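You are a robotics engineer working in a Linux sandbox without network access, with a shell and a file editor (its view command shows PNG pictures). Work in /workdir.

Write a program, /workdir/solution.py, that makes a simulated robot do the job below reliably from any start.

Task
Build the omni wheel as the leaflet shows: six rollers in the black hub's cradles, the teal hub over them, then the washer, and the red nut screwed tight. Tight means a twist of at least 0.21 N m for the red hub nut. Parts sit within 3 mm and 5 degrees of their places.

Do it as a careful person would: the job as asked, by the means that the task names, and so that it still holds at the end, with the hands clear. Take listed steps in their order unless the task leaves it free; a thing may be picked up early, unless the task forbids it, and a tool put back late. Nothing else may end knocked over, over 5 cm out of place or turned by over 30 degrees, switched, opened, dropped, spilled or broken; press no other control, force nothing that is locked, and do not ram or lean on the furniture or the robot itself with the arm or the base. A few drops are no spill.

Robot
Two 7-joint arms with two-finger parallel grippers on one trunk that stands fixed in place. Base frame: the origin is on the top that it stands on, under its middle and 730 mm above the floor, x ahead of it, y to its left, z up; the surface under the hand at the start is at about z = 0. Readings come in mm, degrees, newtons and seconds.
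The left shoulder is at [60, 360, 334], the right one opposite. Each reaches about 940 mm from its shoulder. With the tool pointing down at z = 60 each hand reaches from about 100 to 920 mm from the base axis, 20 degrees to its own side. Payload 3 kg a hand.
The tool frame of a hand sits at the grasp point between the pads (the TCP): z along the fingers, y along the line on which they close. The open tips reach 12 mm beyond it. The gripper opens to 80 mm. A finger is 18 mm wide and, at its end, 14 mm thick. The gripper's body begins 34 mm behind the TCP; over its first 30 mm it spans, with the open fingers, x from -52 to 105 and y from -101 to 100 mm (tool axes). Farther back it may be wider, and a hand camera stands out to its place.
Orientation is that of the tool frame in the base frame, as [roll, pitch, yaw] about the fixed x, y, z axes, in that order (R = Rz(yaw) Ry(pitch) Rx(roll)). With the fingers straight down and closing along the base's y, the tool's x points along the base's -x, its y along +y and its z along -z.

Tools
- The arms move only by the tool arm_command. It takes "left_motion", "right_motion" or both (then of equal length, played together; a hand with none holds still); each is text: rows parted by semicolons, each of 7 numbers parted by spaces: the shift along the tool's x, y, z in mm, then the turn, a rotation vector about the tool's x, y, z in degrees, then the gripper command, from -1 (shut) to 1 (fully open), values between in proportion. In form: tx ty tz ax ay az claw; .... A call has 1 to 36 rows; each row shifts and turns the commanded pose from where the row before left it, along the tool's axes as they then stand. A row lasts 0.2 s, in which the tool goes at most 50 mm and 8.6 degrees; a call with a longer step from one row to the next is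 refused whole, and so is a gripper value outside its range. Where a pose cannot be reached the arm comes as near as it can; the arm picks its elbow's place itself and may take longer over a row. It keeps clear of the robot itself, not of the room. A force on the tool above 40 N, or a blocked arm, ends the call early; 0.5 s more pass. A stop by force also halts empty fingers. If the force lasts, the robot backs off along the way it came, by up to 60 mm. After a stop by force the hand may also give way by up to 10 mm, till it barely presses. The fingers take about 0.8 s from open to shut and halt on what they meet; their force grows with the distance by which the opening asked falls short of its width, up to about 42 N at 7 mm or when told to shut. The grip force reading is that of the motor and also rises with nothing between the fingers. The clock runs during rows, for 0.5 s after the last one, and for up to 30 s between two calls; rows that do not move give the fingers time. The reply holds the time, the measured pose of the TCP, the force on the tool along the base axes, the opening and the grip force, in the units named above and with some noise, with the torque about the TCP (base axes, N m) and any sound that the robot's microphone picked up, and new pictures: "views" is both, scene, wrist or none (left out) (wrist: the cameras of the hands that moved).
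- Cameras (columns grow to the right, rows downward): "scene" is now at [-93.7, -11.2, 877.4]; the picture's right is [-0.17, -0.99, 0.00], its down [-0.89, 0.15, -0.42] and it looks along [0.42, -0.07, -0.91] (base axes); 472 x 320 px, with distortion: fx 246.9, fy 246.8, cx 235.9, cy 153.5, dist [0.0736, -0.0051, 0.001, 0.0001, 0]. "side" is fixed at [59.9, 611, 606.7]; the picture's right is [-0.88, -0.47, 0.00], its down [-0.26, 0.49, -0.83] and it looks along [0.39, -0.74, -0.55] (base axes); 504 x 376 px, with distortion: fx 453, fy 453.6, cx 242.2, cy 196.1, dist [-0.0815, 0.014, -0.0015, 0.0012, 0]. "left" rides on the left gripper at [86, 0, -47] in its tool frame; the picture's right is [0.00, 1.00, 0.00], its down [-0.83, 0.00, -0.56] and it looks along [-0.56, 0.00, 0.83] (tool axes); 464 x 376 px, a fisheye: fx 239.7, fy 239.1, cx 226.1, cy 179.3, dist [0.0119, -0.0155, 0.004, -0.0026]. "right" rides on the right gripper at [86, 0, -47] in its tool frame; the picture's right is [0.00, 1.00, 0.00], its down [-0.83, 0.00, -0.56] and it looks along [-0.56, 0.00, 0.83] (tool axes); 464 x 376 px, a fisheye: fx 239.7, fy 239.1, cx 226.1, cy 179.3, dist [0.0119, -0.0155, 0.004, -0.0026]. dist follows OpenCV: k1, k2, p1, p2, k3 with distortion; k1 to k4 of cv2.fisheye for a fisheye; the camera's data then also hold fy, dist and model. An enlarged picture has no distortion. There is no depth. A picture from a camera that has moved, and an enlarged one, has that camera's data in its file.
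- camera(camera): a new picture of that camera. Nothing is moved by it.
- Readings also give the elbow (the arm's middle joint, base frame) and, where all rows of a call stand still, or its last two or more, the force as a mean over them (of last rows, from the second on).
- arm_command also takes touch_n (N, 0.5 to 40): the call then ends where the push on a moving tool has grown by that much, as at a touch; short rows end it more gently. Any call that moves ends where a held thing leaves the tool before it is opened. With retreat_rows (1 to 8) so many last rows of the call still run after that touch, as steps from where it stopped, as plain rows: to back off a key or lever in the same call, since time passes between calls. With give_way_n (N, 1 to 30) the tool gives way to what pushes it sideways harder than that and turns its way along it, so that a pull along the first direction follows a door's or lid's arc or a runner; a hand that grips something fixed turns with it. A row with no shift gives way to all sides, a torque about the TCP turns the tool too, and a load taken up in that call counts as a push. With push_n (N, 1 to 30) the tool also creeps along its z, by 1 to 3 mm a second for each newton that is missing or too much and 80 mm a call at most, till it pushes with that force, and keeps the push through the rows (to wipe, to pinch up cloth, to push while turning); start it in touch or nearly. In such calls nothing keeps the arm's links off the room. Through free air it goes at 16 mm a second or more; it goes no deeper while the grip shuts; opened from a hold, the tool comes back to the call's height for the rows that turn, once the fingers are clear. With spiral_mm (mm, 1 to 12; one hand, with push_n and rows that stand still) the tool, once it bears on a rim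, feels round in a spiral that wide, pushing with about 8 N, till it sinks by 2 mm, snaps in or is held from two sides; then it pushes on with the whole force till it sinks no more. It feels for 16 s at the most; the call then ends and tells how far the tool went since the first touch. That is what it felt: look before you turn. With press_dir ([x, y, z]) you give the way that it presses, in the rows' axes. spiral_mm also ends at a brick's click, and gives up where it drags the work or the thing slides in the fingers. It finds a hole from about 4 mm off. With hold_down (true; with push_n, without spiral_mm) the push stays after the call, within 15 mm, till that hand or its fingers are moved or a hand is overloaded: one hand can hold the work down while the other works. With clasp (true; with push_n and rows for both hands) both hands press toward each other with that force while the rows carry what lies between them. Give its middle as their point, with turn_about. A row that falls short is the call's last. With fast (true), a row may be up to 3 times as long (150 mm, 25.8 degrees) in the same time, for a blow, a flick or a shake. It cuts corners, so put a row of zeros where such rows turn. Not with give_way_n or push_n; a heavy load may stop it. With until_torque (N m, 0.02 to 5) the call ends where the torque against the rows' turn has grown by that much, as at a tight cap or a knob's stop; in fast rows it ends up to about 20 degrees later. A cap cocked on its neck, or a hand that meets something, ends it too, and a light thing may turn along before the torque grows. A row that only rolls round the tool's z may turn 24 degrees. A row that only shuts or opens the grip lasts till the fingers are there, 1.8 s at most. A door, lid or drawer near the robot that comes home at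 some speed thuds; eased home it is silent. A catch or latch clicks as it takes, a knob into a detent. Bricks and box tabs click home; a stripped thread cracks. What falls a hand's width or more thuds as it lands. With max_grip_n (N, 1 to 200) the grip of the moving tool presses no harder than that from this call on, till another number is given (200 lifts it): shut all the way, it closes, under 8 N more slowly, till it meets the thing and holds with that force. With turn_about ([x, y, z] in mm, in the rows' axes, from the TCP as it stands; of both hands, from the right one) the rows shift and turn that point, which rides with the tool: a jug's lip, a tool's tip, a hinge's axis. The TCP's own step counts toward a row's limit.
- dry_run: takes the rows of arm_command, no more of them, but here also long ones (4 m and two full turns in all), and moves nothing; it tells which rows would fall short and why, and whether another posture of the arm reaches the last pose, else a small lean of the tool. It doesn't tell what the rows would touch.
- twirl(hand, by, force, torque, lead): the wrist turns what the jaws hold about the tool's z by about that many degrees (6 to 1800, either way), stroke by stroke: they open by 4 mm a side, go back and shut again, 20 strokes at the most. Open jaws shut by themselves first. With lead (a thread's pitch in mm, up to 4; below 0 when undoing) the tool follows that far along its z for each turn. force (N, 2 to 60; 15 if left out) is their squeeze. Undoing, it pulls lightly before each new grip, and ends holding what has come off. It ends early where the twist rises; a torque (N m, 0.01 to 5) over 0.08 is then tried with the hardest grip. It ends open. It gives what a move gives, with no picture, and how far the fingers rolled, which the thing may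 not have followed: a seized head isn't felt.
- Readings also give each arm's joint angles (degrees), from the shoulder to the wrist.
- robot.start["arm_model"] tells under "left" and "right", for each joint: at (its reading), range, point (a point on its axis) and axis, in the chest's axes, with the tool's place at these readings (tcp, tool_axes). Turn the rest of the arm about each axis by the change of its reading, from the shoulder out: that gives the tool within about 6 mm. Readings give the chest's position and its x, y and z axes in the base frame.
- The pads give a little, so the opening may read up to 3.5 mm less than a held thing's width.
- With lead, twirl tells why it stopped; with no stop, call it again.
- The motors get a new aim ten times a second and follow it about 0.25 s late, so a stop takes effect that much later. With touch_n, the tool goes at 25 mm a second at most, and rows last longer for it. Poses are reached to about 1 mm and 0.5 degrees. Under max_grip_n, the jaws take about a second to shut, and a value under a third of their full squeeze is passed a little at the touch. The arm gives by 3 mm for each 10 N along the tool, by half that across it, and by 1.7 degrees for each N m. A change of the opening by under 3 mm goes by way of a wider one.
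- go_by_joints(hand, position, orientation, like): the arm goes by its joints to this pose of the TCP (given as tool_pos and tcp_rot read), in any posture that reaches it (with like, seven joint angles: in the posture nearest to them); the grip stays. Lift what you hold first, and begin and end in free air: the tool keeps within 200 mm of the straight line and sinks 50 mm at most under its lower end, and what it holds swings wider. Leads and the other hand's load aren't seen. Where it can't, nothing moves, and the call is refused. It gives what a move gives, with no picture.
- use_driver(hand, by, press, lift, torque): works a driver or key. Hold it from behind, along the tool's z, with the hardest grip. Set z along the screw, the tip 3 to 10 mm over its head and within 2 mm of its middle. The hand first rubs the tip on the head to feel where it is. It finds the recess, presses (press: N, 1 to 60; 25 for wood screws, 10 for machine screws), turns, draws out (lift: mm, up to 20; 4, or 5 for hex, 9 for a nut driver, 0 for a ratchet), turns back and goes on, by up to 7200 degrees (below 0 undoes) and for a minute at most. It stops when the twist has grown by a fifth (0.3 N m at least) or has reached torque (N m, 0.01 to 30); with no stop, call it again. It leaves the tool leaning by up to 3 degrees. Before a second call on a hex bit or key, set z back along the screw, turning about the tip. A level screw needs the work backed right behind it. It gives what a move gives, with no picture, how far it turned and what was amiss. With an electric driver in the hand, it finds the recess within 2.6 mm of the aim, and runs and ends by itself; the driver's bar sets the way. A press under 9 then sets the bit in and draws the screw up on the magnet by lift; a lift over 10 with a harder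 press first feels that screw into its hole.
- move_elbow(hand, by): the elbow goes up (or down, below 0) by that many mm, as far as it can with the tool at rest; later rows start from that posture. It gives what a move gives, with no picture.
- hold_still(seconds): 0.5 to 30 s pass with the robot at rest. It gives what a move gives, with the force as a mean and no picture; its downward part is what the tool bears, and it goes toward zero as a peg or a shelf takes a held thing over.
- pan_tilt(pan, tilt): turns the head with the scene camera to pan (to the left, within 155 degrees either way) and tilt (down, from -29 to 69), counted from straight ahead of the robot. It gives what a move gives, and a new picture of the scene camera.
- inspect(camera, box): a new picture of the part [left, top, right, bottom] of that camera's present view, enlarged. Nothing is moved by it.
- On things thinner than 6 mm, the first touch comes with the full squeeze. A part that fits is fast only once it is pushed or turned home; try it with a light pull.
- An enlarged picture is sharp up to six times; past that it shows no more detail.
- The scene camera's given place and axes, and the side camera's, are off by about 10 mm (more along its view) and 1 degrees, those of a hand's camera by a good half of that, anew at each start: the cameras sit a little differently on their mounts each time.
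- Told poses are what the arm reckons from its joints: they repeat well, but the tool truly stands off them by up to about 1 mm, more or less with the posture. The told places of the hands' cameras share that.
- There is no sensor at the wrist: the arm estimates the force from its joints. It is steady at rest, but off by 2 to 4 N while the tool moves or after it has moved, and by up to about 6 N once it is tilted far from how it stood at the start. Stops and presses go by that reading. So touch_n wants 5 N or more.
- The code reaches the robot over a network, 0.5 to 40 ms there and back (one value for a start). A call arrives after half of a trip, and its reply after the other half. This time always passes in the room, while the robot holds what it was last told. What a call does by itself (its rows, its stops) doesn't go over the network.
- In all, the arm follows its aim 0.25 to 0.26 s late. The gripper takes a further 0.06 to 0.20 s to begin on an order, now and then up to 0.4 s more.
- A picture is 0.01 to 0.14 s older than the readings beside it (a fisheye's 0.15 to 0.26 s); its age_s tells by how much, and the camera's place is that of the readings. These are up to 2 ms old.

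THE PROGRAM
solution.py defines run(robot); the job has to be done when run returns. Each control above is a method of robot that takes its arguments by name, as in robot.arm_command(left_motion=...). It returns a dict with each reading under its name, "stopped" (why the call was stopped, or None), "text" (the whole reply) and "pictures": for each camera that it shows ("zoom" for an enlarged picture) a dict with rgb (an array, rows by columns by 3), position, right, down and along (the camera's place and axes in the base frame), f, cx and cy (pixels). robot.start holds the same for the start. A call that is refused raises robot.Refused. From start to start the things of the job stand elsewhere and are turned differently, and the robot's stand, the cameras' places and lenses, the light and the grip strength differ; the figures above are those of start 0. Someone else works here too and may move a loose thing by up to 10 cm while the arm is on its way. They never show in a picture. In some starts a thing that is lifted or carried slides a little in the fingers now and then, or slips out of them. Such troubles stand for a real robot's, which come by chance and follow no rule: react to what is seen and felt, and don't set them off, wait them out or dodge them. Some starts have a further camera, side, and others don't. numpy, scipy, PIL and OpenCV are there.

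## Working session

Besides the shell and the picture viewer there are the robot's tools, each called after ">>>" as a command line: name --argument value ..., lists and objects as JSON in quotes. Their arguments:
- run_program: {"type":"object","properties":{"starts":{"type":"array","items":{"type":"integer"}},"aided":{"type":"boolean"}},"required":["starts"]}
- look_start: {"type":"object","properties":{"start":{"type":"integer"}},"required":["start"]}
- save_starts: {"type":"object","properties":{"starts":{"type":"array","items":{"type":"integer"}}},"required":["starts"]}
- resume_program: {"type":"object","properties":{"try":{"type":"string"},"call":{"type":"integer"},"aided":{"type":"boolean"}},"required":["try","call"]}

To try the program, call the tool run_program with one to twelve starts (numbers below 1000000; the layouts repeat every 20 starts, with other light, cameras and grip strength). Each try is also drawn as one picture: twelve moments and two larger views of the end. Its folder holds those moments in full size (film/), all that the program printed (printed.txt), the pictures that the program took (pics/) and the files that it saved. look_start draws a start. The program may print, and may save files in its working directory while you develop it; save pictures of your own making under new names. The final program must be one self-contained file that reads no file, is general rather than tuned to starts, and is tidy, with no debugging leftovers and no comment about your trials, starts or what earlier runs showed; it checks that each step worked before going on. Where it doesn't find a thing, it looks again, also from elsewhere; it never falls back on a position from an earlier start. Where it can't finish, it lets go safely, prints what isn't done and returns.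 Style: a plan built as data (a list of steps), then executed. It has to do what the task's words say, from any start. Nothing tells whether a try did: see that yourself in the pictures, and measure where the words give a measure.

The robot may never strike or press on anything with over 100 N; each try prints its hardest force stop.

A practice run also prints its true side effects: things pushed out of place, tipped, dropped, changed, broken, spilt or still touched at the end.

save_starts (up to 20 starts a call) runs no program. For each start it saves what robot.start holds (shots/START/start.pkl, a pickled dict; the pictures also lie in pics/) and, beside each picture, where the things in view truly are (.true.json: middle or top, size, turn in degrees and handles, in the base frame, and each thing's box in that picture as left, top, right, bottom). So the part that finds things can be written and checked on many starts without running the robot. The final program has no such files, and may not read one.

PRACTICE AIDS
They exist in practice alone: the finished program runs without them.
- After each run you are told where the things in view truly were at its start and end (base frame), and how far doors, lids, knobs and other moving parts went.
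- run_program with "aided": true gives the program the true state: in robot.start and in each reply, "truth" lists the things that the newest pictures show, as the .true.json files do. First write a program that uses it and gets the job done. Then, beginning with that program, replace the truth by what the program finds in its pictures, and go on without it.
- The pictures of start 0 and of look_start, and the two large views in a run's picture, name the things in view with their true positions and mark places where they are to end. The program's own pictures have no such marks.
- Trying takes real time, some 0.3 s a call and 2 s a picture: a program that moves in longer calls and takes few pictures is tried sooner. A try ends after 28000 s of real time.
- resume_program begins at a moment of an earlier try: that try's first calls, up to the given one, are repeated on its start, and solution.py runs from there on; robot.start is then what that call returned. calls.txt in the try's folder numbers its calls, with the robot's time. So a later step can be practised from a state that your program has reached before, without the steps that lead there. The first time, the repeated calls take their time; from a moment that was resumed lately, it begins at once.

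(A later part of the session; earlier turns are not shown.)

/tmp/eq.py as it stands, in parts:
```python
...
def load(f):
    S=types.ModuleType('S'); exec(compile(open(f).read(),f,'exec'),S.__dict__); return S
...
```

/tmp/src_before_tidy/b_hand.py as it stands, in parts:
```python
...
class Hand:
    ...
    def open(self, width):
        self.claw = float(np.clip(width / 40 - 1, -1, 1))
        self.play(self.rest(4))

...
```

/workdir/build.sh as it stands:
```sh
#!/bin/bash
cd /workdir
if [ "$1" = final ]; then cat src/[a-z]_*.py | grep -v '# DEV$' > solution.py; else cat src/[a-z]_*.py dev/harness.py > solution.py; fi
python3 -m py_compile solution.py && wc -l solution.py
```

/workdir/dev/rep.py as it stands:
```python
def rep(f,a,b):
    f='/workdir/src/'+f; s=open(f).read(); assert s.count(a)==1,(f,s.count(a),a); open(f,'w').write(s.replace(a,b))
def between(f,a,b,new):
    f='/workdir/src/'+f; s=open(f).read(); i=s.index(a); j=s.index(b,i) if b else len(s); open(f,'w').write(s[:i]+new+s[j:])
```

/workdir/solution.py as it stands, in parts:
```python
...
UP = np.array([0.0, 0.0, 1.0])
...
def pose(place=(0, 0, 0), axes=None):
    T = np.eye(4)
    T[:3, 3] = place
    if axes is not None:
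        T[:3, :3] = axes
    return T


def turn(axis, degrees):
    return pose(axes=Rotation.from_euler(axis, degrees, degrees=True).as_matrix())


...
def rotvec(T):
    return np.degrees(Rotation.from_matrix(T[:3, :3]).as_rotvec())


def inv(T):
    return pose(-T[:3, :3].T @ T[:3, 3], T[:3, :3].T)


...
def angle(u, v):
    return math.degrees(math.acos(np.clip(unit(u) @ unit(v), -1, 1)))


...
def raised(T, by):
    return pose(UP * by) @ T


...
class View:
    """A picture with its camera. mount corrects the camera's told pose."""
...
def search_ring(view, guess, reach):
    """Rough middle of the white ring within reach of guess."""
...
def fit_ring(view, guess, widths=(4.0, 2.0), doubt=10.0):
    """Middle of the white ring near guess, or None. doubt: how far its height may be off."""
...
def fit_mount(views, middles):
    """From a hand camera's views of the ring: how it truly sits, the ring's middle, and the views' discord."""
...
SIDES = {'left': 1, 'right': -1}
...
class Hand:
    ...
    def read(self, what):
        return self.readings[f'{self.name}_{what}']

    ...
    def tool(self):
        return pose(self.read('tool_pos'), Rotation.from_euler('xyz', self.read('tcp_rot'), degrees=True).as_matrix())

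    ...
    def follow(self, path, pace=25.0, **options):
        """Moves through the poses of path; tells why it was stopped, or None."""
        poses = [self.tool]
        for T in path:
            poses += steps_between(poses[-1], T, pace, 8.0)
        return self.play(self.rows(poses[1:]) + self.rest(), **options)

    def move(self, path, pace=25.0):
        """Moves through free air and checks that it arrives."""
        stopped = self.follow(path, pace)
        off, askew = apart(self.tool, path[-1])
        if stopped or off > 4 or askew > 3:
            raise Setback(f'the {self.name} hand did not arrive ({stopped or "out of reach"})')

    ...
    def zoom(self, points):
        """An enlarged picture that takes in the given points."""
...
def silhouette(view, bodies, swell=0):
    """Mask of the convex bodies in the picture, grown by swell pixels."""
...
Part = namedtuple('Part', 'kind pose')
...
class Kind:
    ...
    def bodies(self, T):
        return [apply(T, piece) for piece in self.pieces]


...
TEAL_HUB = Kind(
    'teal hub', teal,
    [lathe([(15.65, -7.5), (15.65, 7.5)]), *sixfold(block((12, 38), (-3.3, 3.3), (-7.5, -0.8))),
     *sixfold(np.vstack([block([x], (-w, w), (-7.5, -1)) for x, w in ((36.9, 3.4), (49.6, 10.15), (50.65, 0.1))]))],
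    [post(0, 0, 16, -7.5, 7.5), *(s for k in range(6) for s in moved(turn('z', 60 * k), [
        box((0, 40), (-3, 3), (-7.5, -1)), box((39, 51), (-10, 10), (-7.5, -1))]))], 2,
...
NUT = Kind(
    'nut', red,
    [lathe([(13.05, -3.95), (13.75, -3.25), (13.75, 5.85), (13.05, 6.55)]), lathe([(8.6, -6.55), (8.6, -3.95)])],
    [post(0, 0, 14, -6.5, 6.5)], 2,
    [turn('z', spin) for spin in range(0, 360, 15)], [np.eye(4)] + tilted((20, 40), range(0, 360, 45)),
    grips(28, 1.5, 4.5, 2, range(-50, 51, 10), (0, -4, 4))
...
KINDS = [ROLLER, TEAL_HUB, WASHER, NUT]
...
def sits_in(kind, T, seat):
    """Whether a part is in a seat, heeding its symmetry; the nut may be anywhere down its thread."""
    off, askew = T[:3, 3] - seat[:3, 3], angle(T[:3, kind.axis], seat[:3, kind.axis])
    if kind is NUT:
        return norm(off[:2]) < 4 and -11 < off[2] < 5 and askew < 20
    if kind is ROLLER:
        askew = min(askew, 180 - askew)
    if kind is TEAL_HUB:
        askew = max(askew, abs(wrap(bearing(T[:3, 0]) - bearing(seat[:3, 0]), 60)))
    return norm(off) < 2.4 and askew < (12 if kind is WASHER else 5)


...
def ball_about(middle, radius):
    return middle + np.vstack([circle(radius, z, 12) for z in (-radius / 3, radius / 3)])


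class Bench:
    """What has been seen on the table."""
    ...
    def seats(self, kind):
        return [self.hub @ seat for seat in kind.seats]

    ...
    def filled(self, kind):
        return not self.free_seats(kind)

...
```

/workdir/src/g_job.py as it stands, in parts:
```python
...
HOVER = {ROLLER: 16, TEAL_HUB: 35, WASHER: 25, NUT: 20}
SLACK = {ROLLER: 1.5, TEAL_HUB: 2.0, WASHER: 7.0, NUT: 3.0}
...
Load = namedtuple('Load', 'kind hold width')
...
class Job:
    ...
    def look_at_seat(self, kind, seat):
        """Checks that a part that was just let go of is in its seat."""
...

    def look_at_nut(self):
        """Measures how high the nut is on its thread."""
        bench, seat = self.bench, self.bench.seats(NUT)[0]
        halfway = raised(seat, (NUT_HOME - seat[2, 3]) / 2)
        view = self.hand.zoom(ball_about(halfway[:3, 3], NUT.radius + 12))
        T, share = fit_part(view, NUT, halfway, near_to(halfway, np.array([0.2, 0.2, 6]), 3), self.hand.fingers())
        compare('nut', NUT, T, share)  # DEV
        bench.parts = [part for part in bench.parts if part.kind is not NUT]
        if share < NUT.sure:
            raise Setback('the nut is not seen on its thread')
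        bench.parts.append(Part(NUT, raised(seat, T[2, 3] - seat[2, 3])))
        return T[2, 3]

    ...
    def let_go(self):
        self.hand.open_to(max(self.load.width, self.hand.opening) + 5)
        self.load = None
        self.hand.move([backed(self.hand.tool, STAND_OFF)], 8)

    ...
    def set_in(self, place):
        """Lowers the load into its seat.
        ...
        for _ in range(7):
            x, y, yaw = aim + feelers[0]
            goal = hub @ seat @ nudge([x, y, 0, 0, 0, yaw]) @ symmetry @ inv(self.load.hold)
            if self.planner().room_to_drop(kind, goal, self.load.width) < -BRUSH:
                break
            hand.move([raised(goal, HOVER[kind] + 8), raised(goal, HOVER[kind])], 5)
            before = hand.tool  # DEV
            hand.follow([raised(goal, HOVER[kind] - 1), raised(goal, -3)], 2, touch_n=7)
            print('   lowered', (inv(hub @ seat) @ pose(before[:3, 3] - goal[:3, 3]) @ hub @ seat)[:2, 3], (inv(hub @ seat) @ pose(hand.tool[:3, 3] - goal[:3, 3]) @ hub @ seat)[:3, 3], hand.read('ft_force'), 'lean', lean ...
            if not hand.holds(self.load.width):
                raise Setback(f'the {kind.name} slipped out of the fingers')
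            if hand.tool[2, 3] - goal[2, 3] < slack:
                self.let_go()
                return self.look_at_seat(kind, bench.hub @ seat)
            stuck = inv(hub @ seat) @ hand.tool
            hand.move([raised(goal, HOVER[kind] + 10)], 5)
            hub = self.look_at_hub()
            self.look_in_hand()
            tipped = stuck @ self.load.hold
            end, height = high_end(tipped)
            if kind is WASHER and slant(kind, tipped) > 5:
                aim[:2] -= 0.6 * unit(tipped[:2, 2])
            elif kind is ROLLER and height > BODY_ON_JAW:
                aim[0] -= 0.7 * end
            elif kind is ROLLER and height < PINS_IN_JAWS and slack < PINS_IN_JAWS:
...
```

```bash
cd /workdir; cp dev/final_v3.py solution.py; cat runs/059_start4006/printed.txt | cut -c1-260
```

```text
clock: 487.2
left_tool_pos: [330.7, 78.7, 66.8]
left_tcp_rot: [179.7, 1.1, 146.8]
left_ft_force: [-0.2, -0.8, -1.0]
left_wrist_torque: [-0.06, 0.15, 0.04]
left_opening: 27.0
left_grasp_force: 16.1
left_joint angles: [33.8, 10.5, 9.9, 157.4, -11.4, 11.4, 21.6]
left_elbow: [166.0, 272.1, 630.0]
right_tool_pos: [399.9, -359.8, 520.2]
right_tcp_rot: [179.9, 0.0, -90.0]
right_ft_force: [-2.1, 0.3, 0.9]
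right_wrist_torque: [0.09, -0.32, 0.13]
right_opening: 25.2
right_grasp_force: 0.0
right_joint angles: [0.8, -38.0, -0.5, 126.3, -0.4, 91.7, -89.6]
right_elbow: [-68.9, -363.0, 634.0]
left joints allow a turn about the tool's z of: [270.0, -150.0]
chest position: [0.1, 0.0, 334.0]
chest axes: [[1.0, 0.0, 0.0], [0.0, 1.0, 0.0], [0.0, 0.0, 1.0]]
head pan, tilt: [0.1, 64.0]
stopped in row 11 (left hand): the force on the tool changed by as much as was asked; the commanded pose now lies on the row's line, as far along as the tool got
at [330.7  78.7  66.8] op 27.0 F [-0.2, -0.8, -1.0] red h [329.0, 80.0, 57.0] 1 teal  [329.0, 80.0, 33.0] 1 black [329.0, 80.0, 34.0] 1
None at [330.6  78.8  66.1] op 27.0 F [0.3, 0.1, 0.1] red h [329.0, 80.0, 57.0] 1 teal  [329.0, 80.0, 32.0] 1 black [329.0, 80.0, 33.0] 1
None at [330.4  78.5  65.2] op 27.0 F [0.7, 0.1, 0.4] red h [329.0, 80.0, 56.0] 1 teal  [329.0, 80.0, 31.0] 1 black [329.0, 80.0, 32.0] 1
None at [330.7  78.6  68.7] op 27.0 F [0.9, -1.4, -0.9] red h [329.0, 80.0, 59.0] 1 teal  [329.0, 80.0, 35.0] 1 black [329.0, 80.0, 36.0] 1
None at [330.2  78.7  73.4] op 27.0 F [0.6, -0.6, -3.2] red h [328.0, 80.0, 64.0] 1 teal  [328.0, 80.0, 40.0] 1 black [328.0, 80.0, 41.0] 1
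```

```bash
cd /workdir; python3 - <<'EOF'
import sys; sys.path.insert(0,'dev')
from rep import *
rep('g_job.py','''    def look_at_nut(self):''','''    def wheel_hangs(self, lift):
        """Whether the wheel has risen by lift with the hand, as it does once its thread has caught the nut."""
        teal = next(part.pose for part in self.bench.parts if part.kind is TEAL_HUB)
        view = self.hand.zoom(ball_about(raised(teal, lift / 2)[:3, 3], TEAL_HUB.radius + 12))
        score = TEAL_HUB.colour(view.rgb) - 0.5
        low, high = (score[silhouette(view, TEAL_HUB.bodies(raised(teal, z)))].sum() for z in (0, lift))
        print('   hangs', low, high)  # DEV
        return high > low

    def look_at_nut(self):''')
rep('g_job.py','''            print('   lowered',''','''            if kind is NUT:
                hand.follow([raised(goal, -0.5)], 1, touch_n=12)
            print('   lowered',''')
rep('g_job.py','''            if hand.tool[2, 3] - goal[2, 3] < slack:
                self.let_go()
                return self.look_at_seat(kind, bench.hub @ seat)
            stuck = inv(hub @ seat) @ hand.tool
            hand.move([raised(goal, HOVER[kind] + 10)], 5)
''','''            stuck, home = inv(hub @ seat) @ hand.tool, hand.tool[2, 3] - goal[2, 3] < slack
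            if not home:
                hand.move([raised(goal, HOVER[kind] + 10)], 5)
                home = kind is NUT and self.wheel_hangs(HOVER[kind] + 10)
                if home:
                    hand.follow([raised(goal, -0.5)], 2, touch_n=12)
            if home:
                self.let_go()
                return self.look_at_seat(kind, bench.hub @ seat)
''')
EOF
./build.sh final; cp solution.py /tmp/sol.py; cp dev/final_v3.py solution.py
cat > /tmp/t_hang.py <<'EOF'
import sys,json,glob,pickle; sys.path.insert(0,'/tmp')
from sol import *
from PIL import Image
np.set_printoptions(suppress=True,precision=2)
def pic(r,n):
    d=json.load(open(f'/workdir/runs/{r}/pics/{n}_zoom.json')); d['rgb']=np.array(Image.open(f'/workdir/runs/{r}/pics/{n}_zoom.png').convert('RGB')); return d
r='058_start4006'; S=[]
guess=np.array([328,80,8.])
for n in '013 016 020 023 027 030'.split():
    v=View(pic(r,n)); S.append((v,fit_ring(v,search_ring(v,guess,40))))
mount,middle,disc=fit_mount(*zip(*S)); print(middle,disc); pickle.dump(mount,open('/tmp/mount.pkl','wb'))
teal=pose([*middle[:2],0])@turn('z',-90)@TEAL_HUB.seats[0]
for n in '332 358 364 369 374 395'.split():
    v=View(pic(r,n),mount); score=TEAL_HUB.colour(v.rgb)-0.5
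    print(n,[round(score[silhouette(v,TEAL_HUB.bodies(raised(teal,z)))].sum()) for z in (0,30)])
EOF
python3 /tmp/t_hang.py; sed -n '/    def set_in/,/will not go into/p' /tmp/sol.py; grep -n "TEAL_HUB = " -A12 /tmp/sol.py
```

```text
1983 solution.py
[328.62  79.19   8.  ] 0.11248118364666472
332 [-10135, -12410]
358 [-14042, -14824]
364 [-1803, -16493]
369 [-1894, -16050]
374 [-1954, -15646]
395 [-2085, -14655]
    def set_in(self, place):
        """Lowers the load into its seat.

        Where it will not go down, the way it has tipped in the fingers tells where to aim; else each side is tried."""
        hand, bench, kind = self.hand, self.bench, self.load.kind
        seat = min(kind.seats, key=lambda seat: norm((bench.hub @ seat - place)[:3, 3]))
        symmetry = inv(bench.hub @ seat) @ place
        hub = self.look_at_hub()
        self.look_in_hand()
        feelers, aim, slack = list(FEELERS[kind]), np.zeros(3), SLACK[kind]
        for _ in range(7):
            x, y, yaw = aim + feelers[0]
            goal = hub @ seat @ nudge([x, y, 0, 0, 0, yaw]) @ symmetry @ inv(self.load.hold)
            if self.planner().room_to_drop(kind, goal, self.load.width) < -BRUSH:
                break
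            hand.move([raised(goal, HOVER[kind] + 8), raised(goal, HOVER[kind])], 5)
            hand.follow([raised(goal, HOVER[kind] - 1), raised(goal, -3)], 2, touch_n=7)
            if kind is NUT:
                hand.follow([raised(goal, -0.5)], 1, touch_n=12)
            if not hand.holds(self.load.width):
                raise Setback(f'the {kind.name} slipped out of the fingers')
            stuck, home = inv(hub @ seat) @ hand.tool, hand.tool[2, 3] - goal[2, 3] < slack
            if not home:
                hand.move([raised(goal, HOVER[kind] + 10)], 5)
                home = kind is NUT and self.wheel_hangs(HOVER[kind] + 10)
                if home:
                    hand.follow([raised(goal, -0.5)], 2, touch_n=12)
            if home:
                self.let_go()
                return self.look_at_seat(kind, bench.hub @ seat)
            hub = self.look_at_hub()
            self.look_in_hand()
            tipped = stuck @ self.load.hold
            end, height = high_end(tipped)
            if kind is WASHER and slant(kind, tipped) > 5:
                aim[:2] -= 0.6 * unit(tipped[:2, 2])
            elif kind is ROLLER and height > BODY_ON_JAW:
                aim[0] -= 0.7 * end
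            elif kind is ROLLER and height < PINS_IN_JAWS and slack < PINS_IN_JAWS:
                slack = PINS_IN_JAWS
            else:
                feelers = feelers[1:] + feelers[:1]
        raise Setback(f'the {kind.name} will not go into its place')
943:TEAL_HUB = Kind(
944-    'teal hub', teal,
945-    [lathe([(15.65, -7.5), (15.65, 7.5)]), *sixfold(block((12, 38), (-3.3, 3.3), (-7.5, -0.8))),
946-     *sixfold(np.vstack([block([x], (-w, w), (-7.5, -1)) for x, w in ((36.9, 3.4), (49.6, 10.15), (50.65, 0.1))]))],
947-    [post(0, 0, 16, -7.5, 7.5), *(s for k in range(6) for s in moved(turn('z', 60 * k), [
948-        box((0, 40), (-3, 3), (-7.5, -1)), box((39, 51), (-10, 10), (-7.5, -1))]))], 2,
949-    [turn('z', 60 * k) for k in range(6)], tilted([0], range(0, 60, 6)),
950-    grips(32, 4.5, 4, 0, range(-30, 31, 10), (0, -4, 4), (0, 15, 30, 45)), [pose([0, 0, 29.7])], sure=0.5)
951-WASHER = Kind(
952-    'washer', None, [lathe([(14, -1.5), (14, 1.5)])], [post(0, 0, 14, -1.5, 1.5)], 2,
953-    [turn('z', spin) for spin in range(0, 360, 15)], [np.eye(4)] + tilted((15, 30), range(0, 360, 45)),
954-    grips(28, 0, 3.5, 2.5, range(-20, 21, 10), [0]) + grips(28, 0, 1, 1, [0], (0, -4, 4), cost=2),
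955-    [pose([0, 0, 38.7])], sure=0.72)
```

```bash
cd /workdir; sed -i "s/@turn('z',-90)//" /tmp/t_hang.py; python3 /tmp/t_hang.py; python3 - <<'EOF'
import sys; sys.path.insert(0,'dev')
from rep import *
between('g_job.py','''        teal = next(part.pose''','''        print('   hangs''','''        seat = self.bench.seats(TEAL_HUB)[0]
        view = self.hand.zoom(ball_about(raised(seat, lift / 2)[:3, 3], TEAL_HUB.radius + 12))
        score = TEAL_HUB.colour(view.rgb) - 0.5
        low, high = (score[silhouette(view, TEAL_HUB.bodies(raised(seat, z)))].sum() for z in (0, lift))
''')
EOF
./build.sh final; cp solution.py dev/final_v4.py; python3 - <<'EOF'
import pickle
m=pickle.load(open('/tmp/mount.pkl','rb'))
open('/workdir/solution.py','a').write('''

def run(robot):
    np.set_printoptions(suppress=True, precision=2, linewidth=170)
    for n in SIDES:
        if n not in robot.start['pictures']: robot.start['pictures'][n] = robot.camera(camera=n)['pictures'][n]
    job = Job(robot); h = job.hand = job.hands[0]; h.claw = -1
    h.mount = np.array(%r); h.calibrated = True
    job.bench = b = Bench(pose([328.6, 79.2, 0]))
    b.parts = [Part(k, s) for k in KINDS[:3] for s in b.seats(k)]
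    seat = b.seats(NUT)[0]
    job.load = Load(NUT, inv(h.tool) @ raised(seat, 3), 28)
    def truth(tag):
        T = {t['name']: t for t in h.readings.get('truth', [])}
        print(tag, h.tool[:3, 3], ' '.join('%%s %%s %%s' %% (k[:5], T[k]['centre'], T[k]['yaw']) for k in ('red hub nut', 'teal upper hub', 'black lower hub') if k in T))
    h.follow([raised(h.tool, -3.5)], 1, touch_n=12); truth('settled')
    h.move([raised(h.tool, 30)], 5); truth('lifted')
    SLACK[NUT] = -5
    hangs = job.wheel_hangs
    def spy(lift):
        out = hangs(lift); truth('hangs %%s' %% out); return out
    job.wheel_hangs = spy
    job.set_in(seat); truth('set in')
    print(b.filled(NUT), 'hangs when empty:', hangs(30))
''' % m.tolist())
EOF
python3 -m py_compile solution.py
```

```text
[328.62  79.19   8.  ] 0.11248118364666472
332 [12173, -15084]
358 [7256, -16591]
364 [-6063, 11086]
369 [-5930, 11731]
374 [-5890, 10793]
395 [-5640, 11982]
1983 solution.py
```

>>> resume_program --try "058_start4006" --call 322 --aided true

```text
start 4006: the program crashed; ended at 500 s after 10 calls; force stops 0; side effects: omni nut is still touched; picture: runs/060_start4006/film.png
truly, at the start (base frame, mm): orange roller middle [451.0, -41.0, 10.0], turned -35.0 degrees; orange roller middle [440.0, 113.0, 10.0], turned 144.0 degrees; orange roller middle [375.0, 189.0, 18.0], turned -37.0 degrees; orange roller middle [444.0, 356.0, 10.0], turned 52.0 degrees; orange roller middle [440.0, 171.0, 10.0], turned -146.0 degrees; orange roller middle [223.0, 14.0, 18.0], turned 54.0 degrees; teal upper hub middle [192.0, -100.0, 13.0], turned 103.0 degrees; steel hub washer middle [368.0, -165.0, 19.0], turned -90.0 degrees; red hub nut middle [453.0, 50.0, 7.0], turned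 46.0 degrees; leaflet middle [601.0, 127.0, 133.0], turned -92.0 degrees; orange club t-shirt middle [586.0, -350.0, 39.0], its own corners (two of the hem, then the upper outer ends) [[667.0, -355.0, 6.0], [591.0, -373.0, 5.0], [570.0, -252.0, 5.0], [647.0, -423.0, 7.0]], the middle of its top edge [494.0, -297.0, 6.0], 17% lying open; gray shirt tote middle [595.0, -340.0, 43.0], turned 90.0 degrees
truly, at the end (base frame, mm): orange roller middle [363.0, 104.0, 45.0], turned -59.0 degrees; orange roller middle [327.0, 40.0, 43.0], turned -179.0 degrees; orange roller middle [326.0, 124.0, 47.0], turned 1.0 degrees; orange roller middle [290.0, 61.0, 45.0], turned 121.0 degrees; orange roller middle [290.0, 103.0, 47.0], turned -119.0 degrees; orange roller middle [363.0, 62.0, 43.0], turned 61.0 degrees; teal upper hub middle [326.0, 82.0, 56.0], turned 91.0 degrees; steel hub washer middle [327.0, 82.0, 65.0], turned -89.0 degrees; red hub nut middle [327.0, 81.0, 80.0], turned 44.0 degrees; black lower hub middle [326.0, 82.0, 57.0], turned -89.0 degrees; omni wheel kit board middle [320.0, 80.0, 12.0], turned -90.0 degrees; leaflet middle [601.0, 127.0, 133.0], turned -92.0 degrees
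settled [330.5  78.6  63.9] red h [329.0, 80.0, 54.0] 44.0 teal  [329.0, 80.0, 30.0] 90.0 black [329.0, 80.0, 31.0] -90.0
lifted [330.4  78.4  93.8] red h [329.0, 80.0, 84.0] 44.0 teal  [329.0, 80.0, 60.0] 90.0 black [329.0, 80.0, 61.0] -90.0
Traceback (most recent call last):
  File "solution.py", line 2006, in run
    job.set_in(seat); truth('set in')
    ~~~~~~~~~~^^^^^^
  File "solution.py", line 1812, in set_in
    hand.move([raised(goal, HOVER[kind] + 10)], 5)
    ~~~~~~~~~^^^^^^^^^^^^^^^^^^^^^^^^^^^^^^^^^^^^^
  File "solution.py", line 436, in move
    raise Setback(f'the {self.name} hand did not arrive ({stopped or "out of reach"})')
<run_path>.Setback: the left hand did not arrive (out of reach)
```

```bash
cd /workdir; cp dev/final_v4.py solution.py; md5sum solution.py; awk 'length>120' solution.py | wc -l
```

```text
cb78afd9803d64475a722b7ad1d7b614  solution.py
0
```

```bash
cd /workdir; cp runs/060_start4006/solution.py /tmp/exp60.py; python3 - <<'EOF'
s=open('/tmp/exp60.py').read()
s=s.replace("    SLACK[NUT] = -5\n","""    SLACK[NUT] = -5
    follow = h.follow
    def spy_follow(path, pace=25.0, **k):
        out = follow(path, pace, **k); G = path[-1]
        print('follow', G[:3, 3], 'got', h.tool[:3, 3], 'rot off', rotvec(inv(G) @ h.tool), 'lean', round(angle(G[:3, 2], -UP), 1), h.posture, h.read('ft_force'), (out or '')[:40], [l[:150] for l in h.readings['text'].split('\\n')[17:] if not l.startswith(('chest', 'head', 'stopped'))]); truth('     ')
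        return out
    h.follow = spy_follow
""")
open('/workdir/solution.py','w').write(s)
EOF
python3 -m py_compile solution.py
```

```text
(no output)
```

>>> resume_program --try "058_start4006" --call 322 --aided true

```text
start 4006: the program ran to its end; ended at 508 s after 16 calls; force stops 0; side effects: none; picture: runs/061_start4006/film.png
truly, at the start (base frame, mm): orange roller middle [451.0, -41.0, 10.0], turned -35.0 degrees; orange roller middle [440.0, 113.0, 10.0], turned 144.0 degrees; orange roller middle [375.0, 189.0, 18.0], turned -37.0 degrees; orange roller middle [444.0, 356.0, 10.0], turned 52.0 degrees; orange roller middle [440.0, 171.0, 10.0], turned -146.0 degrees; orange roller middle [223.0, 14.0, 18.0], turned 54.0 degrees; teal upper hub middle [192.0, -100.0, 13.0], turned 103.0 degrees; steel hub washer middle [368.0, -165.0, 19.0], turned -90.0 degrees; red hub nut middle [453.0, 50.0, 7.0], turned 46.0 degrees; leaflet middle [601.0, 127.0, 133.0], turned -92.0 degrees; orange club t-shirt middle [586.0, -350.0, 39.0], its own corners (two of the hem, then the upper outer ends) [[667.0, -355.0, 6.0], [591.0, -373.0, 5.0], [570.0, -252.0, 5.0], [647.0, -423.0, 7.0]], the middle of its top edge [494.0, -297.0, 6.0], 17% lying open; gray shirt tote middle [595.0, -340.0, 43.0], turned 90.0 degrees
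truly, at the end (base frame, mm): orange roller middle [365.0, 101.0, 19.0], turned -60.0 degrees; orange roller middle [328.0, 38.0, 19.0], turned 180.0 degrees; orange roller middle [328.0, 122.0, 19.0], turned 0.0 degrees; orange roller middle [292.0, 59.0, 19.0], turned 120.0 degrees; orange roller middle [292.0, 101.0, 19.0], turned -120.0 degrees; orange roller middle [365.0, 59.0, 19.0], turned 60.0 degrees; teal upper hub middle [328.0, 80.0, 30.0], turned 90.0 degrees; steel hub washer middle [328.0, 80.0, 39.0], turned -90.0 degrees; red hub nut middle [328.0, 80.0, 54.0], turned 45.0 degrees; black lower hub middle [328.0, 80.0, 31.0], turned -90.0 degrees; omni wheel kit board middle [320.0, 80.0, 12.0], turned -90.0 degrees; leaflet middle [601.0, 127.0, 133.0], turned -92.0 degrees
l  [328.0, 79.0, 50.0] 89.0 black [327.0, 79.0, 51.0] -90.0
follow [329.18  78.61  60.42] got [329.4  79.5  68. ] rot off [-0.11 -0.01 -0.25] lean 2.3 [ 34.5  10.1   8.9 158.2 -14.1   9.9  23.9] [-0.1, 0.7, 1.7] stopped in row 10 (left hand): the force ["left joints allow a turn about the tool's z of: [270.0, -150.0]"]
      [329.4  79.5  68. ] red h [328.0, 81.0, 58.0] 44.0 teal  [328.0, 80.0, 34.0] 90.0 black [328.0, 81.0, 35.0] -90.0
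follow [329.18  78.61  62.92] got [329.4  79.   63.3] rot off [-0.01 -0.01 -0.25] lean 2.3 [ 35.   11.1   8.2 158.  -14.9   9.1  24.5] [0.8, 0.7, 2.0]  ['right_joint angles: [0.8, -38.0, -0.5, 126.3, -0.4, 91.7, -89.6]', 'right_elbow: [-68.9, -363.0, 634.0]', "left joints allow a turn about the tool's z of: [270.0, -150.0]"]
      [329.4  79.   63.3] red h [328.0, 80.0, 54.0] 44.0 teal  [328.0, 80.0, 30.0] 90.0 black [328.0, 80.0, 31.0] -90.0
follow [329.18  78.61  93.42] got [329.6  78.4  93.3] rot off [ 0.01 -0.01  0.25] lean 2.3 [ 32.2   4.7  12.8 159.1  -7.8  14.3  18.8] [-0.3, -0.1, -3.0]  ['right_joint angles: [0.8, -38.0, -0.5, 126.3, -0.4, 91.7, -89.6]', 'right_elbow: [-68.9, -363.0, 634.0]', "left joints allow a turn about the tool's z of: [270.0, -100.0]"]
      [329.6  78.4  93.3] red h [328.0, 80.0, 84.0] 44.0 teal  [328.0, 80.0, 60.0] 89.0 black [328.0, 80.0, 61.0] -90.0
hangs True [329.6  78.4  93.3] red h [328.0, 80.0, 84.0] 44.0 teal  [328.0, 80.0, 60.0] 89.0 black [328.0, 80.0, 61.0] -90.0
follow [329.18  78.61  62.92] got [329.   78.6  63.3] rot off [ 0.01 -0.01  0.25] lean 2.3 [ 34.7  11.2   8.5 157.9 -15.1   9.2  24.2] [0.3, 1.9, 3.1]  ['right_joint angles: [0.8, -38.0, -0.5, 126.3, -0.4, 91.7, -89.6]', 'right_elbow: [-68.9, -363.0, 634.0]', "left joints allow a turn about the tool's z of: [270.0, -150.0]"]
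      [329.   78.6  63.3] red h [328.0, 80.0, 54.0] 44.0 teal  [328.0, 80.0, 30.0] 90.0 black [328.0, 80.0, 31.0] -90.0
follow [327.4   79.05 102.47] got [327.4  79.3 102.4] rot off [0. 0. 0.] lean 2.3 [ 31.7   2.5  13.9 159.7  -5.4  15.8  17.6] [-0.1, 0.1, -0.6]  ['right_joint angles: [0.8, -38.0, -0.5, 126.3, -0.4, 91.7, -89.6]', 'right_elbow: [-68.9, -363.0, 634.0]', "left joints allow a turn about the tool's z of: [230.0, -100.0]"]
      [327.4  79.3 102.4] red h [328.0, 80.0, 54.0] 45.0 teal  [328.0, 80.0, 30.0] 90.0 black [328.0, 80.0, 31.0] -90.0
set in [327.4  79.3 102.4] red h [328.0, 80.0, 54.0] 45.0 teal  [328.0, 80.0, 30.0] 90.0 black [328.0, 80.0, 31.0] -90.0
True hangs when empty: False
```

```bash
cd /workdir; cp dev/final_v4.py solution.py; cut -c1-420 runs/061_start4006/printed.txt | head -30
```

```text
settled [330.5  78.6  63.9] red h [329.0, 80.0, 54.0] 44.0 teal  [329.0, 80.0, 30.0] 90.0 black [329.0, 80.0, 31.0] -90.0
lifted [330.7  78.3  94.5] red h [329.0, 80.0, 85.0] 44.0 teal  [329.0, 80.0, 61.0] 90.0 black [329.0, 80.0, 62.0] -90.0
follow [329.18  78.61  83.42] got [328.8  78.3  83.5] rot off [ 0.41 -0.21  0.25] lean 2.3 [ 32.6   6.8  11.9 159.1  -9.2  12.   19.6] [0.7, -0.8, -0.6]  ['right_joint angles: [0.8, -38.0, -0.5, 126.3, -0.4, 91.7, -89.6]', 'right_elbow: [-68.9, -363.0, 634.0]', "left joints allow a turn about the tool's z of: [270.0, -150.0]"]
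      [328.8  78.3  83.5] red h [327.0, 80.0, 74.0] 43.0 teal  [328.0, 79.0, 50.0] 89.0 black [327.0, 79.0, 51.0] -90.0
follow [329.18  78.61  60.42] got [329.4  79.5  68. ] rot off [-0.11 -0.01 -0.25] lean 2.3 [ 34.5  10.1   8.9 158.2 -14.1   9.9  23.9] [-0.1, 0.7, 1.7] stopped in row 10 (left hand): the force ["left joints allow a turn about the tool's z of: [270.0, -150.0]"]
      [329.4  79.5  68. ] red h [328.0, 81.0, 58.0] 44.0 teal  [328.0, 80.0, 34.0] 90.0 black [328.0, 81.0, 35.0] -90.0
follow [329.18  78.61  62.92] got [329.4  79.   63.3] rot off [-0.01 -0.01 -0.25] lean 2.3 [ 35.   11.1   8.2 158.  -14.9   9.1  24.5] [0.8, 0.7, 2.0]  ['right_joint angles: [0.8, -38.0, -0.5, 126.3, -0.4, 91.7, -89.6]', 'right_elbow: [-68.9, -363.0, 634.0]', "left joints allow a turn about the tool's z of: [270.0, -150.0]"]
      [329.4  79.   63.3] red h [328.0, 80.0, 54.0] 44.0 teal  [328.0, 80.0, 30.0] 90.0 black [328.0, 80.0, 31.0] -90.0
follow [329.18  78.61  93.42] got [329.6  78.4  93.3] rot off [ 0.01 -0.01  0.25] lean 2.3 [ 32.2   4.7  12.8 159.1  -7.8  14.3  18.8] [-0.3, -0.1, -3.0]  ['right_joint angles: [0.8, -38.0, -0.5, 126.3, -0.4, 91.7, -89.6]', 'right_elbow: [-68.9, -363.0, 634.0]', "left joints allow a turn about the tool's z of: [270.0, -100.0]"]
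      [329.6  78.4  93.3] red h [328.0, 80.0, 84.0] 44.0 teal  [328.0, 80.0, 60.0] 89.0 black [328.0, 80.0, 61.0] -90.0
hangs True [329.6  78.4  93.3] red h [328.0, 80.0, 84.0] 44.0 teal  [328.0, 80.0, 60.0] 89.0 black [328.0, 80.0, 61.0] -90.0
follow [329.18  78.61  62.92] got [329.   78.6  63.3] rot off [ 0.01 -0.01  0.25] lean 2.3 [ 34.7  11.2   8.5 157.9 -15.1   9.2  24.2] [0.3, 1.9, 3.1]  ['right_joint angles: [0.8, -38.0, -0.5, 126.3, -0.4, 91.7, -89.6]', 'right_elbow: [-68.9, -363.0, 634.0]', "left joints allow a turn about the tool's z of: [270.0, -150.0]"]
      [329.   78.6  63.3] red h [328.0, 80.0, 54.0] 44.0 teal  [328.0, 80.0, 30.0] 90.0 black [328.0, 80.0, 31.0] -90.0
follow [327.4   79.05 102.47] got [327.4  79.3 102.4] rot off [0. 0. 0.] lean 2.3 [ 31.7   2.5  13.9 159.7  -5.4  15.8  17.6] [-0.1, 0.1, -0.6]  ['right_joint angles: [0.8, -38.0, -0.5, 126.3, -0.4, 91.7, -89.6]', 'right_elbow: [-68.9, -363.0, 634.0]', "left joints allow a turn about the tool's z of: [230.0, -100.0]"]
      [327.4  79.3 102.4] red h [328.0, 80.0, 54.0] 45.0 teal  [328.0, 80.0, 30.0] 90.0 black [328.0, 80.0, 31.0] -90.0
set in [327.4  79.3 102.4] red h [328.0, 80.0, 54.0] 45.0 teal  [328.0, 80.0, 30.0] 90.0 black [328.0, 80.0, 31.0] -90.0
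True hangs when empty: False
```

```bash
cd /workdir && md5sum solution.py dev/final_v4.py && python -c "import ast;ast.parse(open('solution.py').read());print('ok')" && wc -l solution.py
```

```text
cb78afd9803d64475a722b7ad1d7b614  solution.py
cb78afd9803d64475a722b7ad1d7b614  dev/final_v4.py
ok
1983 solution.py
```

>>> run_program --starts '[5006,5010,5012,5015,5017]' --aided false

```text
start 5006: the program ran to its end; ended at 841 s after 547 calls; force stops 0; side effects: none; picture: runs/062_start5006/film.png
truly, at the start (base frame, mm): orange roller middle [451.0, -41.0, 10.0], turned -35.0 degrees; orange roller middle [440.0, 113.0, 10.0], turned 144.0 degrees; orange roller middle [375.0, 189.0, 18.0], turned -37.0 degrees; orange roller middle [444.0, 356.0, 10.0], turned 52.0 degrees; orange roller middle [440.0, 171.0, 10.0], turned -146.0 degrees; orange roller middle [223.0, 14.0, 18.0], turned 54.0 degrees; teal upper hub middle [192.0, -100.0, 13.0], turned 103.0 degrees; steel hub washer middle [368.0, -165.0, 19.0], turned -90.0 degrees; red hub nut middle [453.0, 50.0, 7.0], turned 46.0 degrees; leaflet middle [601.0, 127.0, 133.0], turned -92.0 degrees; orange club t-shirt middle [586.0, -350.0, 39.0], its own corners (two of the hem, then the upper outer ends) [[667.0, -355.0, 6.0], [591.0, -373.0, 5.0], [570.0, -252.0, 5.0], [647.0, -423.0, 7.0]], the middle of its top edge [494.0, -297.0, 6.0], 17% lying open; gray shirt tote middle [595.0, -340.0, 43.0], turned 90.0 degrees
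truly, at the end (base frame, mm): orange roller middle [292.0, 60.0, 19.0], turned -61.0 degrees; orange roller middle [292.0, 102.0, 19.0], turned 59.0 degrees; orange roller middle [329.0, 122.0, 19.0], turned -1.0 degrees; orange roller middle [365.0, 101.0, 19.0], turned -60.0 degrees; orange roller middle [328.0, 39.0, 19.0], turned 179.0 degrees; orange roller middle [364.0, 59.0, 19.0], turned 59.0 degrees; teal upper hub middle [328.0, 80.0, 29.0], turned 89.0 degrees; steel hub washer middle [328.0, 80.0, 38.0], turned -96.0 degrees; red hub nut middle [328.0, 80.0, 46.0], turned -51.0 degrees
six rollers in the cradles: the left hand did not arrive (stopped in row 9 (left hand): the held thing left the tool; the commanded pose is now the measured one)
six rollers in the cradles: the fingers did not close on the roller
The wheel is built and its nut is tight.

start 5010: the program ran to its end; ended at 782 s after 472 calls; force stops 0; side effects: none; picture: runs/062_start5010/film.png
truly, at the start (base frame, mm): orange roller middle [367.0, 289.0, 10.0], turned -118.0 degrees; orange roller middle [443.0, 192.0, 10.0], turned 50.0 degrees; orange roller middle [445.0, -43.0, 10.0], turned -67.0 degrees; orange roller middle [257.0, 293.0, 10.0], turned -135.0 degrees; orange roller middle [240.0, 52.0, 18.0], turned 129.0 degrees; orange roller middle [196.0, 142.0, 10.0], turned -67.0 degrees; teal upper hub middle [311.0, -146.0, 20.0], turned 71.0 degrees; steel hub washer middle [368.0, -265.0, 19.0], turned -90.0 degrees; red hub nut middle [257.0, -245.0, 15.0], turned 103.0 degrees; orange club t-shirt middle [586.0, -450.0, 39.0], its own corners (two of the hem, then the upper outer ends) [[667.0, -454.0, 6.0], [591.0, -472.0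, 5.0], [570.0, -351.0, 5.0], [647.0, -523.0, 7.0]], the middle of its top edge [494.0, -397.0, 6.0], 17% lying open; leaflet middle [612.0, 46.0, 133.0], turned -92.0 degrees; gray shirt tote middle [595.0, -440.0, 43.0], turned 90.0 degrees; black lower hub middle [328.0, -20.0, 31.0], turned -90.0 degrees; omni wheel kit board middle [320.0, -20.0, 12.0], turned -90.0 degrees
truly, at the end (base frame, mm): orange roller middle [292.0, 0.0, 19.0], turned -121.0 degrees; orange roller middle [329.0, 21.0, 19.0], turned 0.0 degrees; orange roller middle [364.0, -42.0, 19.0], turned -121.0 degrees; orange roller middle [292.0, -41.0, 19.0], turned 119.0 degrees; orange roller middle [328.0, -62.0, 19.0], turned 179.0 degrees; orange roller middle [365.0, 0.0, 19.0], turned -61.0 degrees; teal upper hub middle [328.0, -21.0, 29.0], turned 89.0 degrees; steel hub washer middle [328.0, -21.0, 38.0], turned -93.0 degrees; red hub nut middle [328.0, -20.0, 46.0], turned 37.0 degrees
The wheel is built and its nut is tight.

start 5012: the program ran to its end; ended at 735 s after 460 calls; force stops 0; side effects: none; picture: runs/062_start5012/film.png
truly, at the start (base frame, mm): orange roller middle [287.0, 350.0, 18.0], turned 149.0 degrees; orange roller middle [364.0, 102.0, 18.0], turned 114.0 degrees; orange roller middle [368.0, 296.0, 18.0], turned -166.0 degrees; orange roller middle [141.0, -19.0, 10.0], turned 21.0 degrees; orange roller middle [400.0, 247.0, 10.0], turned -55.0 degrees; orange roller middle [187.0, 321.0, 18.0], turned -19.0 degrees; teal upper hub middle [207.0, -146.0, 16.0], turned 48.0 degrees; steel hub washer middle [318.0, -165.0, 19.0], turned -90.0 degrees; red hub nut middle [403.0, -148.0, 7.0], turned -109.0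 degrees; leaflet middle [545.0, 51.0, 133.0], turned -90.0 degrees; black lower hub middle [278.0, 80.0, 31.0], turned -90.0 degrees; omni wheel kit board middle [270.0, 80.0, 12.0], turned -90.0 degrees; orange club t-shirt middle [536.0, -350.0, 39.0], its own corners (two of the hem, then the upper outer ends) [[617.0, -355.0, 6.0], [541.0, -373.0, 5.0], [520.0, -252.0, 5.0], [597.0, -423.0, 7.0]], the middle of its top edge [444.0, -297.0, 6.0], 17% lying open; gray shirt tote middle [545.0, -340.0, 43.0], turned 90.0 degrees
truly, at the end (base frame, mm): orange roller middle [315.0, 100.0, 19.0], turned 119.0 degrees; orange roller middle [314.0, 59.0, 19.0], turned 59.0 degrees; orange roller middle [279.0, 122.0, 19.0], turned 180.0 degrees; orange roller middle [243.0, 102.0, 19.0], turned 59.0 degrees; orange roller middle [277.0, 38.0, 19.0], turned 180.0 degrees; orange roller middle [242.0, 60.0, 19.0], turned 120.0 degrees; teal upper hub middle [278.0, 80.0, 29.0], turned 29.0 degrees; steel hub washer middle [278.0, 80.0, 38.0], turned -94.0 degrees; red hub nut middle [278.0, 80.0, 46.0], turned -94.0 degrees
six rollers in the cradles: the roller is not where it was
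The wheel is built and its nut is tight.

start 5015: the program ran to its end; ended at 707 s after 415 calls; force stops 0; side effects: none; picture: runs/062_start5015/film.png
truly, at the start (base frame, mm): orange roller middle [387.0, 248.0, 10.0], turned -165.0 degrees; orange roller middle [204.0, 88.0, 10.0], turned 60.0 degrees; orange roller middle [457.0, 46.0, 10.0], turned -21.0 degrees; orange roller middle [467.0, -97.0, 10.0], turned -118.0 degrees; orange roller middle [203.0, 174.0, 10.0], turned 39.0 degrees; orange roller middle [433.0, 85.0, 10.0], turned 115.0 degrees; teal upper hub middle [258.0, -258.0, 16.0], turned -45.0 degrees; steel hub washer middle [368.0, -315.0, 19.0], turned -90.0 degrees; red hub nut middle [416.0, -150.0, 15.0], turned 15.0 degrees; leaflet middle [594.0, -15.0, 133.0], turned -91.0 degrees; orange club t-shirt middle [586.0, -500.0, 39.0], its own corners (two of the hem, then the upper outer ends) [[667.0, -505.0, 6.0], [591.0, -523.0, 5.0], [570.0, -402.0, 5.0], [647.0, -573.0, 7.0]], the middle of its top edge [494.0, -447.0, 6.0], 17% lying open; gray shirt tote middle [595.0, -490.0, 43.0], turned 90.0 degrees; black lower hub middle [328.0, -70.0, 31.0], turned -90.0 degrees; omni wheel kit board middle [320.0, -70.0, 12.0], turned -90.0 degrees
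truly, at the end (base frame, mm): orange roller middle [329.0, -29.0, 19.0], turned 180.0 degrees; orange roller middle [292.0, -49.0, 19.0], turned -121.0 degrees; orange roller middle [365.0, -50.0, 19.0], turned -61.0 degrees; orange roller middle [291.0, -91.0, 19.0], turned -61.0 degrees; orange roller middle [364.0, -92.0, 19.0], turned 60.0 degrees; orange roller middle [327.0, -112.0, 19.0], turned 179.0 degrees; teal upper hub middle [328.0, -71.0, 29.0], turned -31.0 degrees; steel hub washer middle [328.0, -71.0, 38.0], turned -91.0 degrees; red hub nut middle [328.0, -70.0, 46.0], turned -50.0 degrees
The wheel is built and its nut is tight.

start 5017: the program ran to its end; ended at 687 s after 447 calls; force stops 0; side effects: none; picture: runs/062_start5017/film.png
truly, at the start (base frame, mm): orange roller middle [288.0, 173.0, 18.0], turned 103.0 degrees; orange roller middle [229.0, 228.0, 18.0], turned -5.0 degrees; orange roller middle [241.0, 122.0, 18.0], turned 86.0 degrees; orange roller middle [455.0, 259.0, 10.0], turned 17.0 degrees; orange roller middle [260.0, 389.0, 10.0], turned -4.0 degrees; orange roller middle [429.0, 384.0, 10.0], turned 19.0 degrees; teal upper hub middle [269.0, -76.0, 16.0], turned -175.0 degrees; steel hub washer middle [368.0, -165.0, 19.0], turned -90.0 degrees; red hub nut middle [446.0, 80.0, 7.0], turned 143.0 degrees; leaflet middle [601.0, 61.0, 133.0], turned -88.0 degrees; black lower hub middle [328.0, 80.0, 31.0], turned -90.0 degrees; omni wheel kit board middle [320.0, 80.0, 12.0], turned -90.0 degrees
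truly, at the end (base frame, mm): orange roller middle [328.0, 39.0, 19.0], turned 179.0 degrees; orange roller middle [328.0, 122.0, 19.0], turned -1.0 degrees; orange roller middle [292.0, 102.0, 19.0], turned 59.0 degrees; orange roller middle [365.0, 101.0, 19.0], turned 119.0 degrees; orange roller middle [292.0, 60.0, 19.0], turned -61.0 degrees; orange roller middle [364.0, 59.0, 19.0], turned 59.0 degrees; teal upper hub middle [328.0, 81.0, 29.0], turned -151.0 degrees; steel hub washer middle [328.0, 81.0, 38.0], turned -90.0 degrees; red hub nut middle [328.0, 80.0, 46.0], turned 89.0 degrees
six rollers in the cradles: the left hand did not arrive (stopped in row 7 (left hand): the held thing left the tool; the commanded pose is now the measured one)
teal hub over the rollers: the right hand did not arrive (stopped in row 5 (right hand): the held thing left the tool; the commanded pose is now the measured one)
teal hub over the rollers: need at least one array to concatenate
The wheel is built and its nut is tight.
```

```bash
cd /workdir && grep -n "concatenate\|vstack\|hstack" solution.py; grep -n "except" solution.py; sed -n '/^def run/,$p' solution.py
```

```text
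135:        local = np.concatenate([a * (np.sin(off) / r)[..., None], np.cos(off)[..., None]], -1)
249:        return np.concatenate(parts)
307:            J = np.concatenate([np.cross(axes, tool[:, None, :3, 3] - points) / 300, axes], -1)
483:        finger = np.vstack([block((-9, 9), (0, 14.5), (TIP, -6)), block((-10, 10), (0, 26), (-22, -34))])
509:    return np.vstack([circle(radius, z, count) for radius, z in profile])
588:    return np.vstack(points), np.vstack(normals)
692:    marks = np.vstack([a + np.linspace(0.2, 0.8, 5)[:, None] * (b - a) for a, b in edges])
715:    points = np.vstack([ring[(ring @ toward >= low) & (ring @ toward <= high)] * radius + UP * z
828:FINGERTIP = np.vstack([block((-9, 9), np.linspace(0, 14.5, 10), [12]), block(np.linspace(-9, 9, 13), (0, 14.5), [12])])
829:FINGER = np.vstack([balls(FINGERTIP, 0), *(
832:PALM = np.vstack([balls(shell((-20, 20), (-101, 101), (-34, -34), 10), 4),
843:    return [np.vstack([finger, finger * [1, -1, 1, 1]]), PALM]
848:    return np.vstack([balls(np.linspace(bones[1], bones[2], 8), 70), balls(np.linspace(bones[2], bones[3], 3), 62)])
921:        self.points = np.vstack(pieces)
923:        self.balls = balls(np.vstack([self.points[::3], *pins]), 1.0)
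946:     *sixfold(np.vstack([block([x], (-w, w), (-7.5, -1)) for x, w in ((36.9, 3.4), (49.6, 10.15), (50.65, 0.1))]))],
998:        return apply(LEAFLET_FACE, np.vstack([circle(1, count=16) * [a + grow, b + grow, 0] + [x, y, 0]
1008:    coarse, fine = np.vstack([marks(-7), marks(9)]), np.vstack([marks(-3), marks(3)])
1017:                     options={'initial_simplex': x + np.vstack([np.zeros(3), np.diag([3, 3, 1])]), 'xatol': 0.1})
1079:    return middle + np.vstack([circle(radius, z, 12) for z in (-radius / 3, radius / 3)])
1145:        points = apply(T, np.vstack([kind.points, *kind.pins]))
1352:        tools = np.concatenate([swung(lying, grip.skew) @ kind.turns @ inv(grip.hold) for grip in choices])
1378:        tools = np.concatenate([place @ kind.turns @ inv(hold) for place in places])
1394:        disc = balls(np.vstack([circle(r, 0, 24) for r in np.linspace(3, size, 5)]), 0)
1756:        except Setback:
1929:            except Setback:
1975:        except troubles as trouble:
def run(robot):
    """Always works on the first step that is not done, so a step that comes undone is taken up again."""
    job = Job(robot)
    plan = plan_for(job)
    moves = Counter()
    troubles = (Setback, robot.Refused, *FIT_ERRORS)
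    while True:
        step = next((step for step in plan if not step.done()), None)
        if step is None:
            print('The wheel is built and its nut is tight.')
            return
        if moves[step.what] == step.moves:
            break
        moves[step.what] += 1
        job.finished = False
        try:
            step.do()
            job.setbacks = 0
        except troubles as trouble:
            print(f'{step.what}: {trouble}')
            job.setbacks += 1
            with contextlib.suppress(*troubles):
                job.recover()
    if job.hand is not None:
        with contextlib.suppress(*troubles):
            job.park(job.hand)
    print('Not done:', '; '.join(step.what for step in plan[plan.index(step):-1]) or step.what)
```

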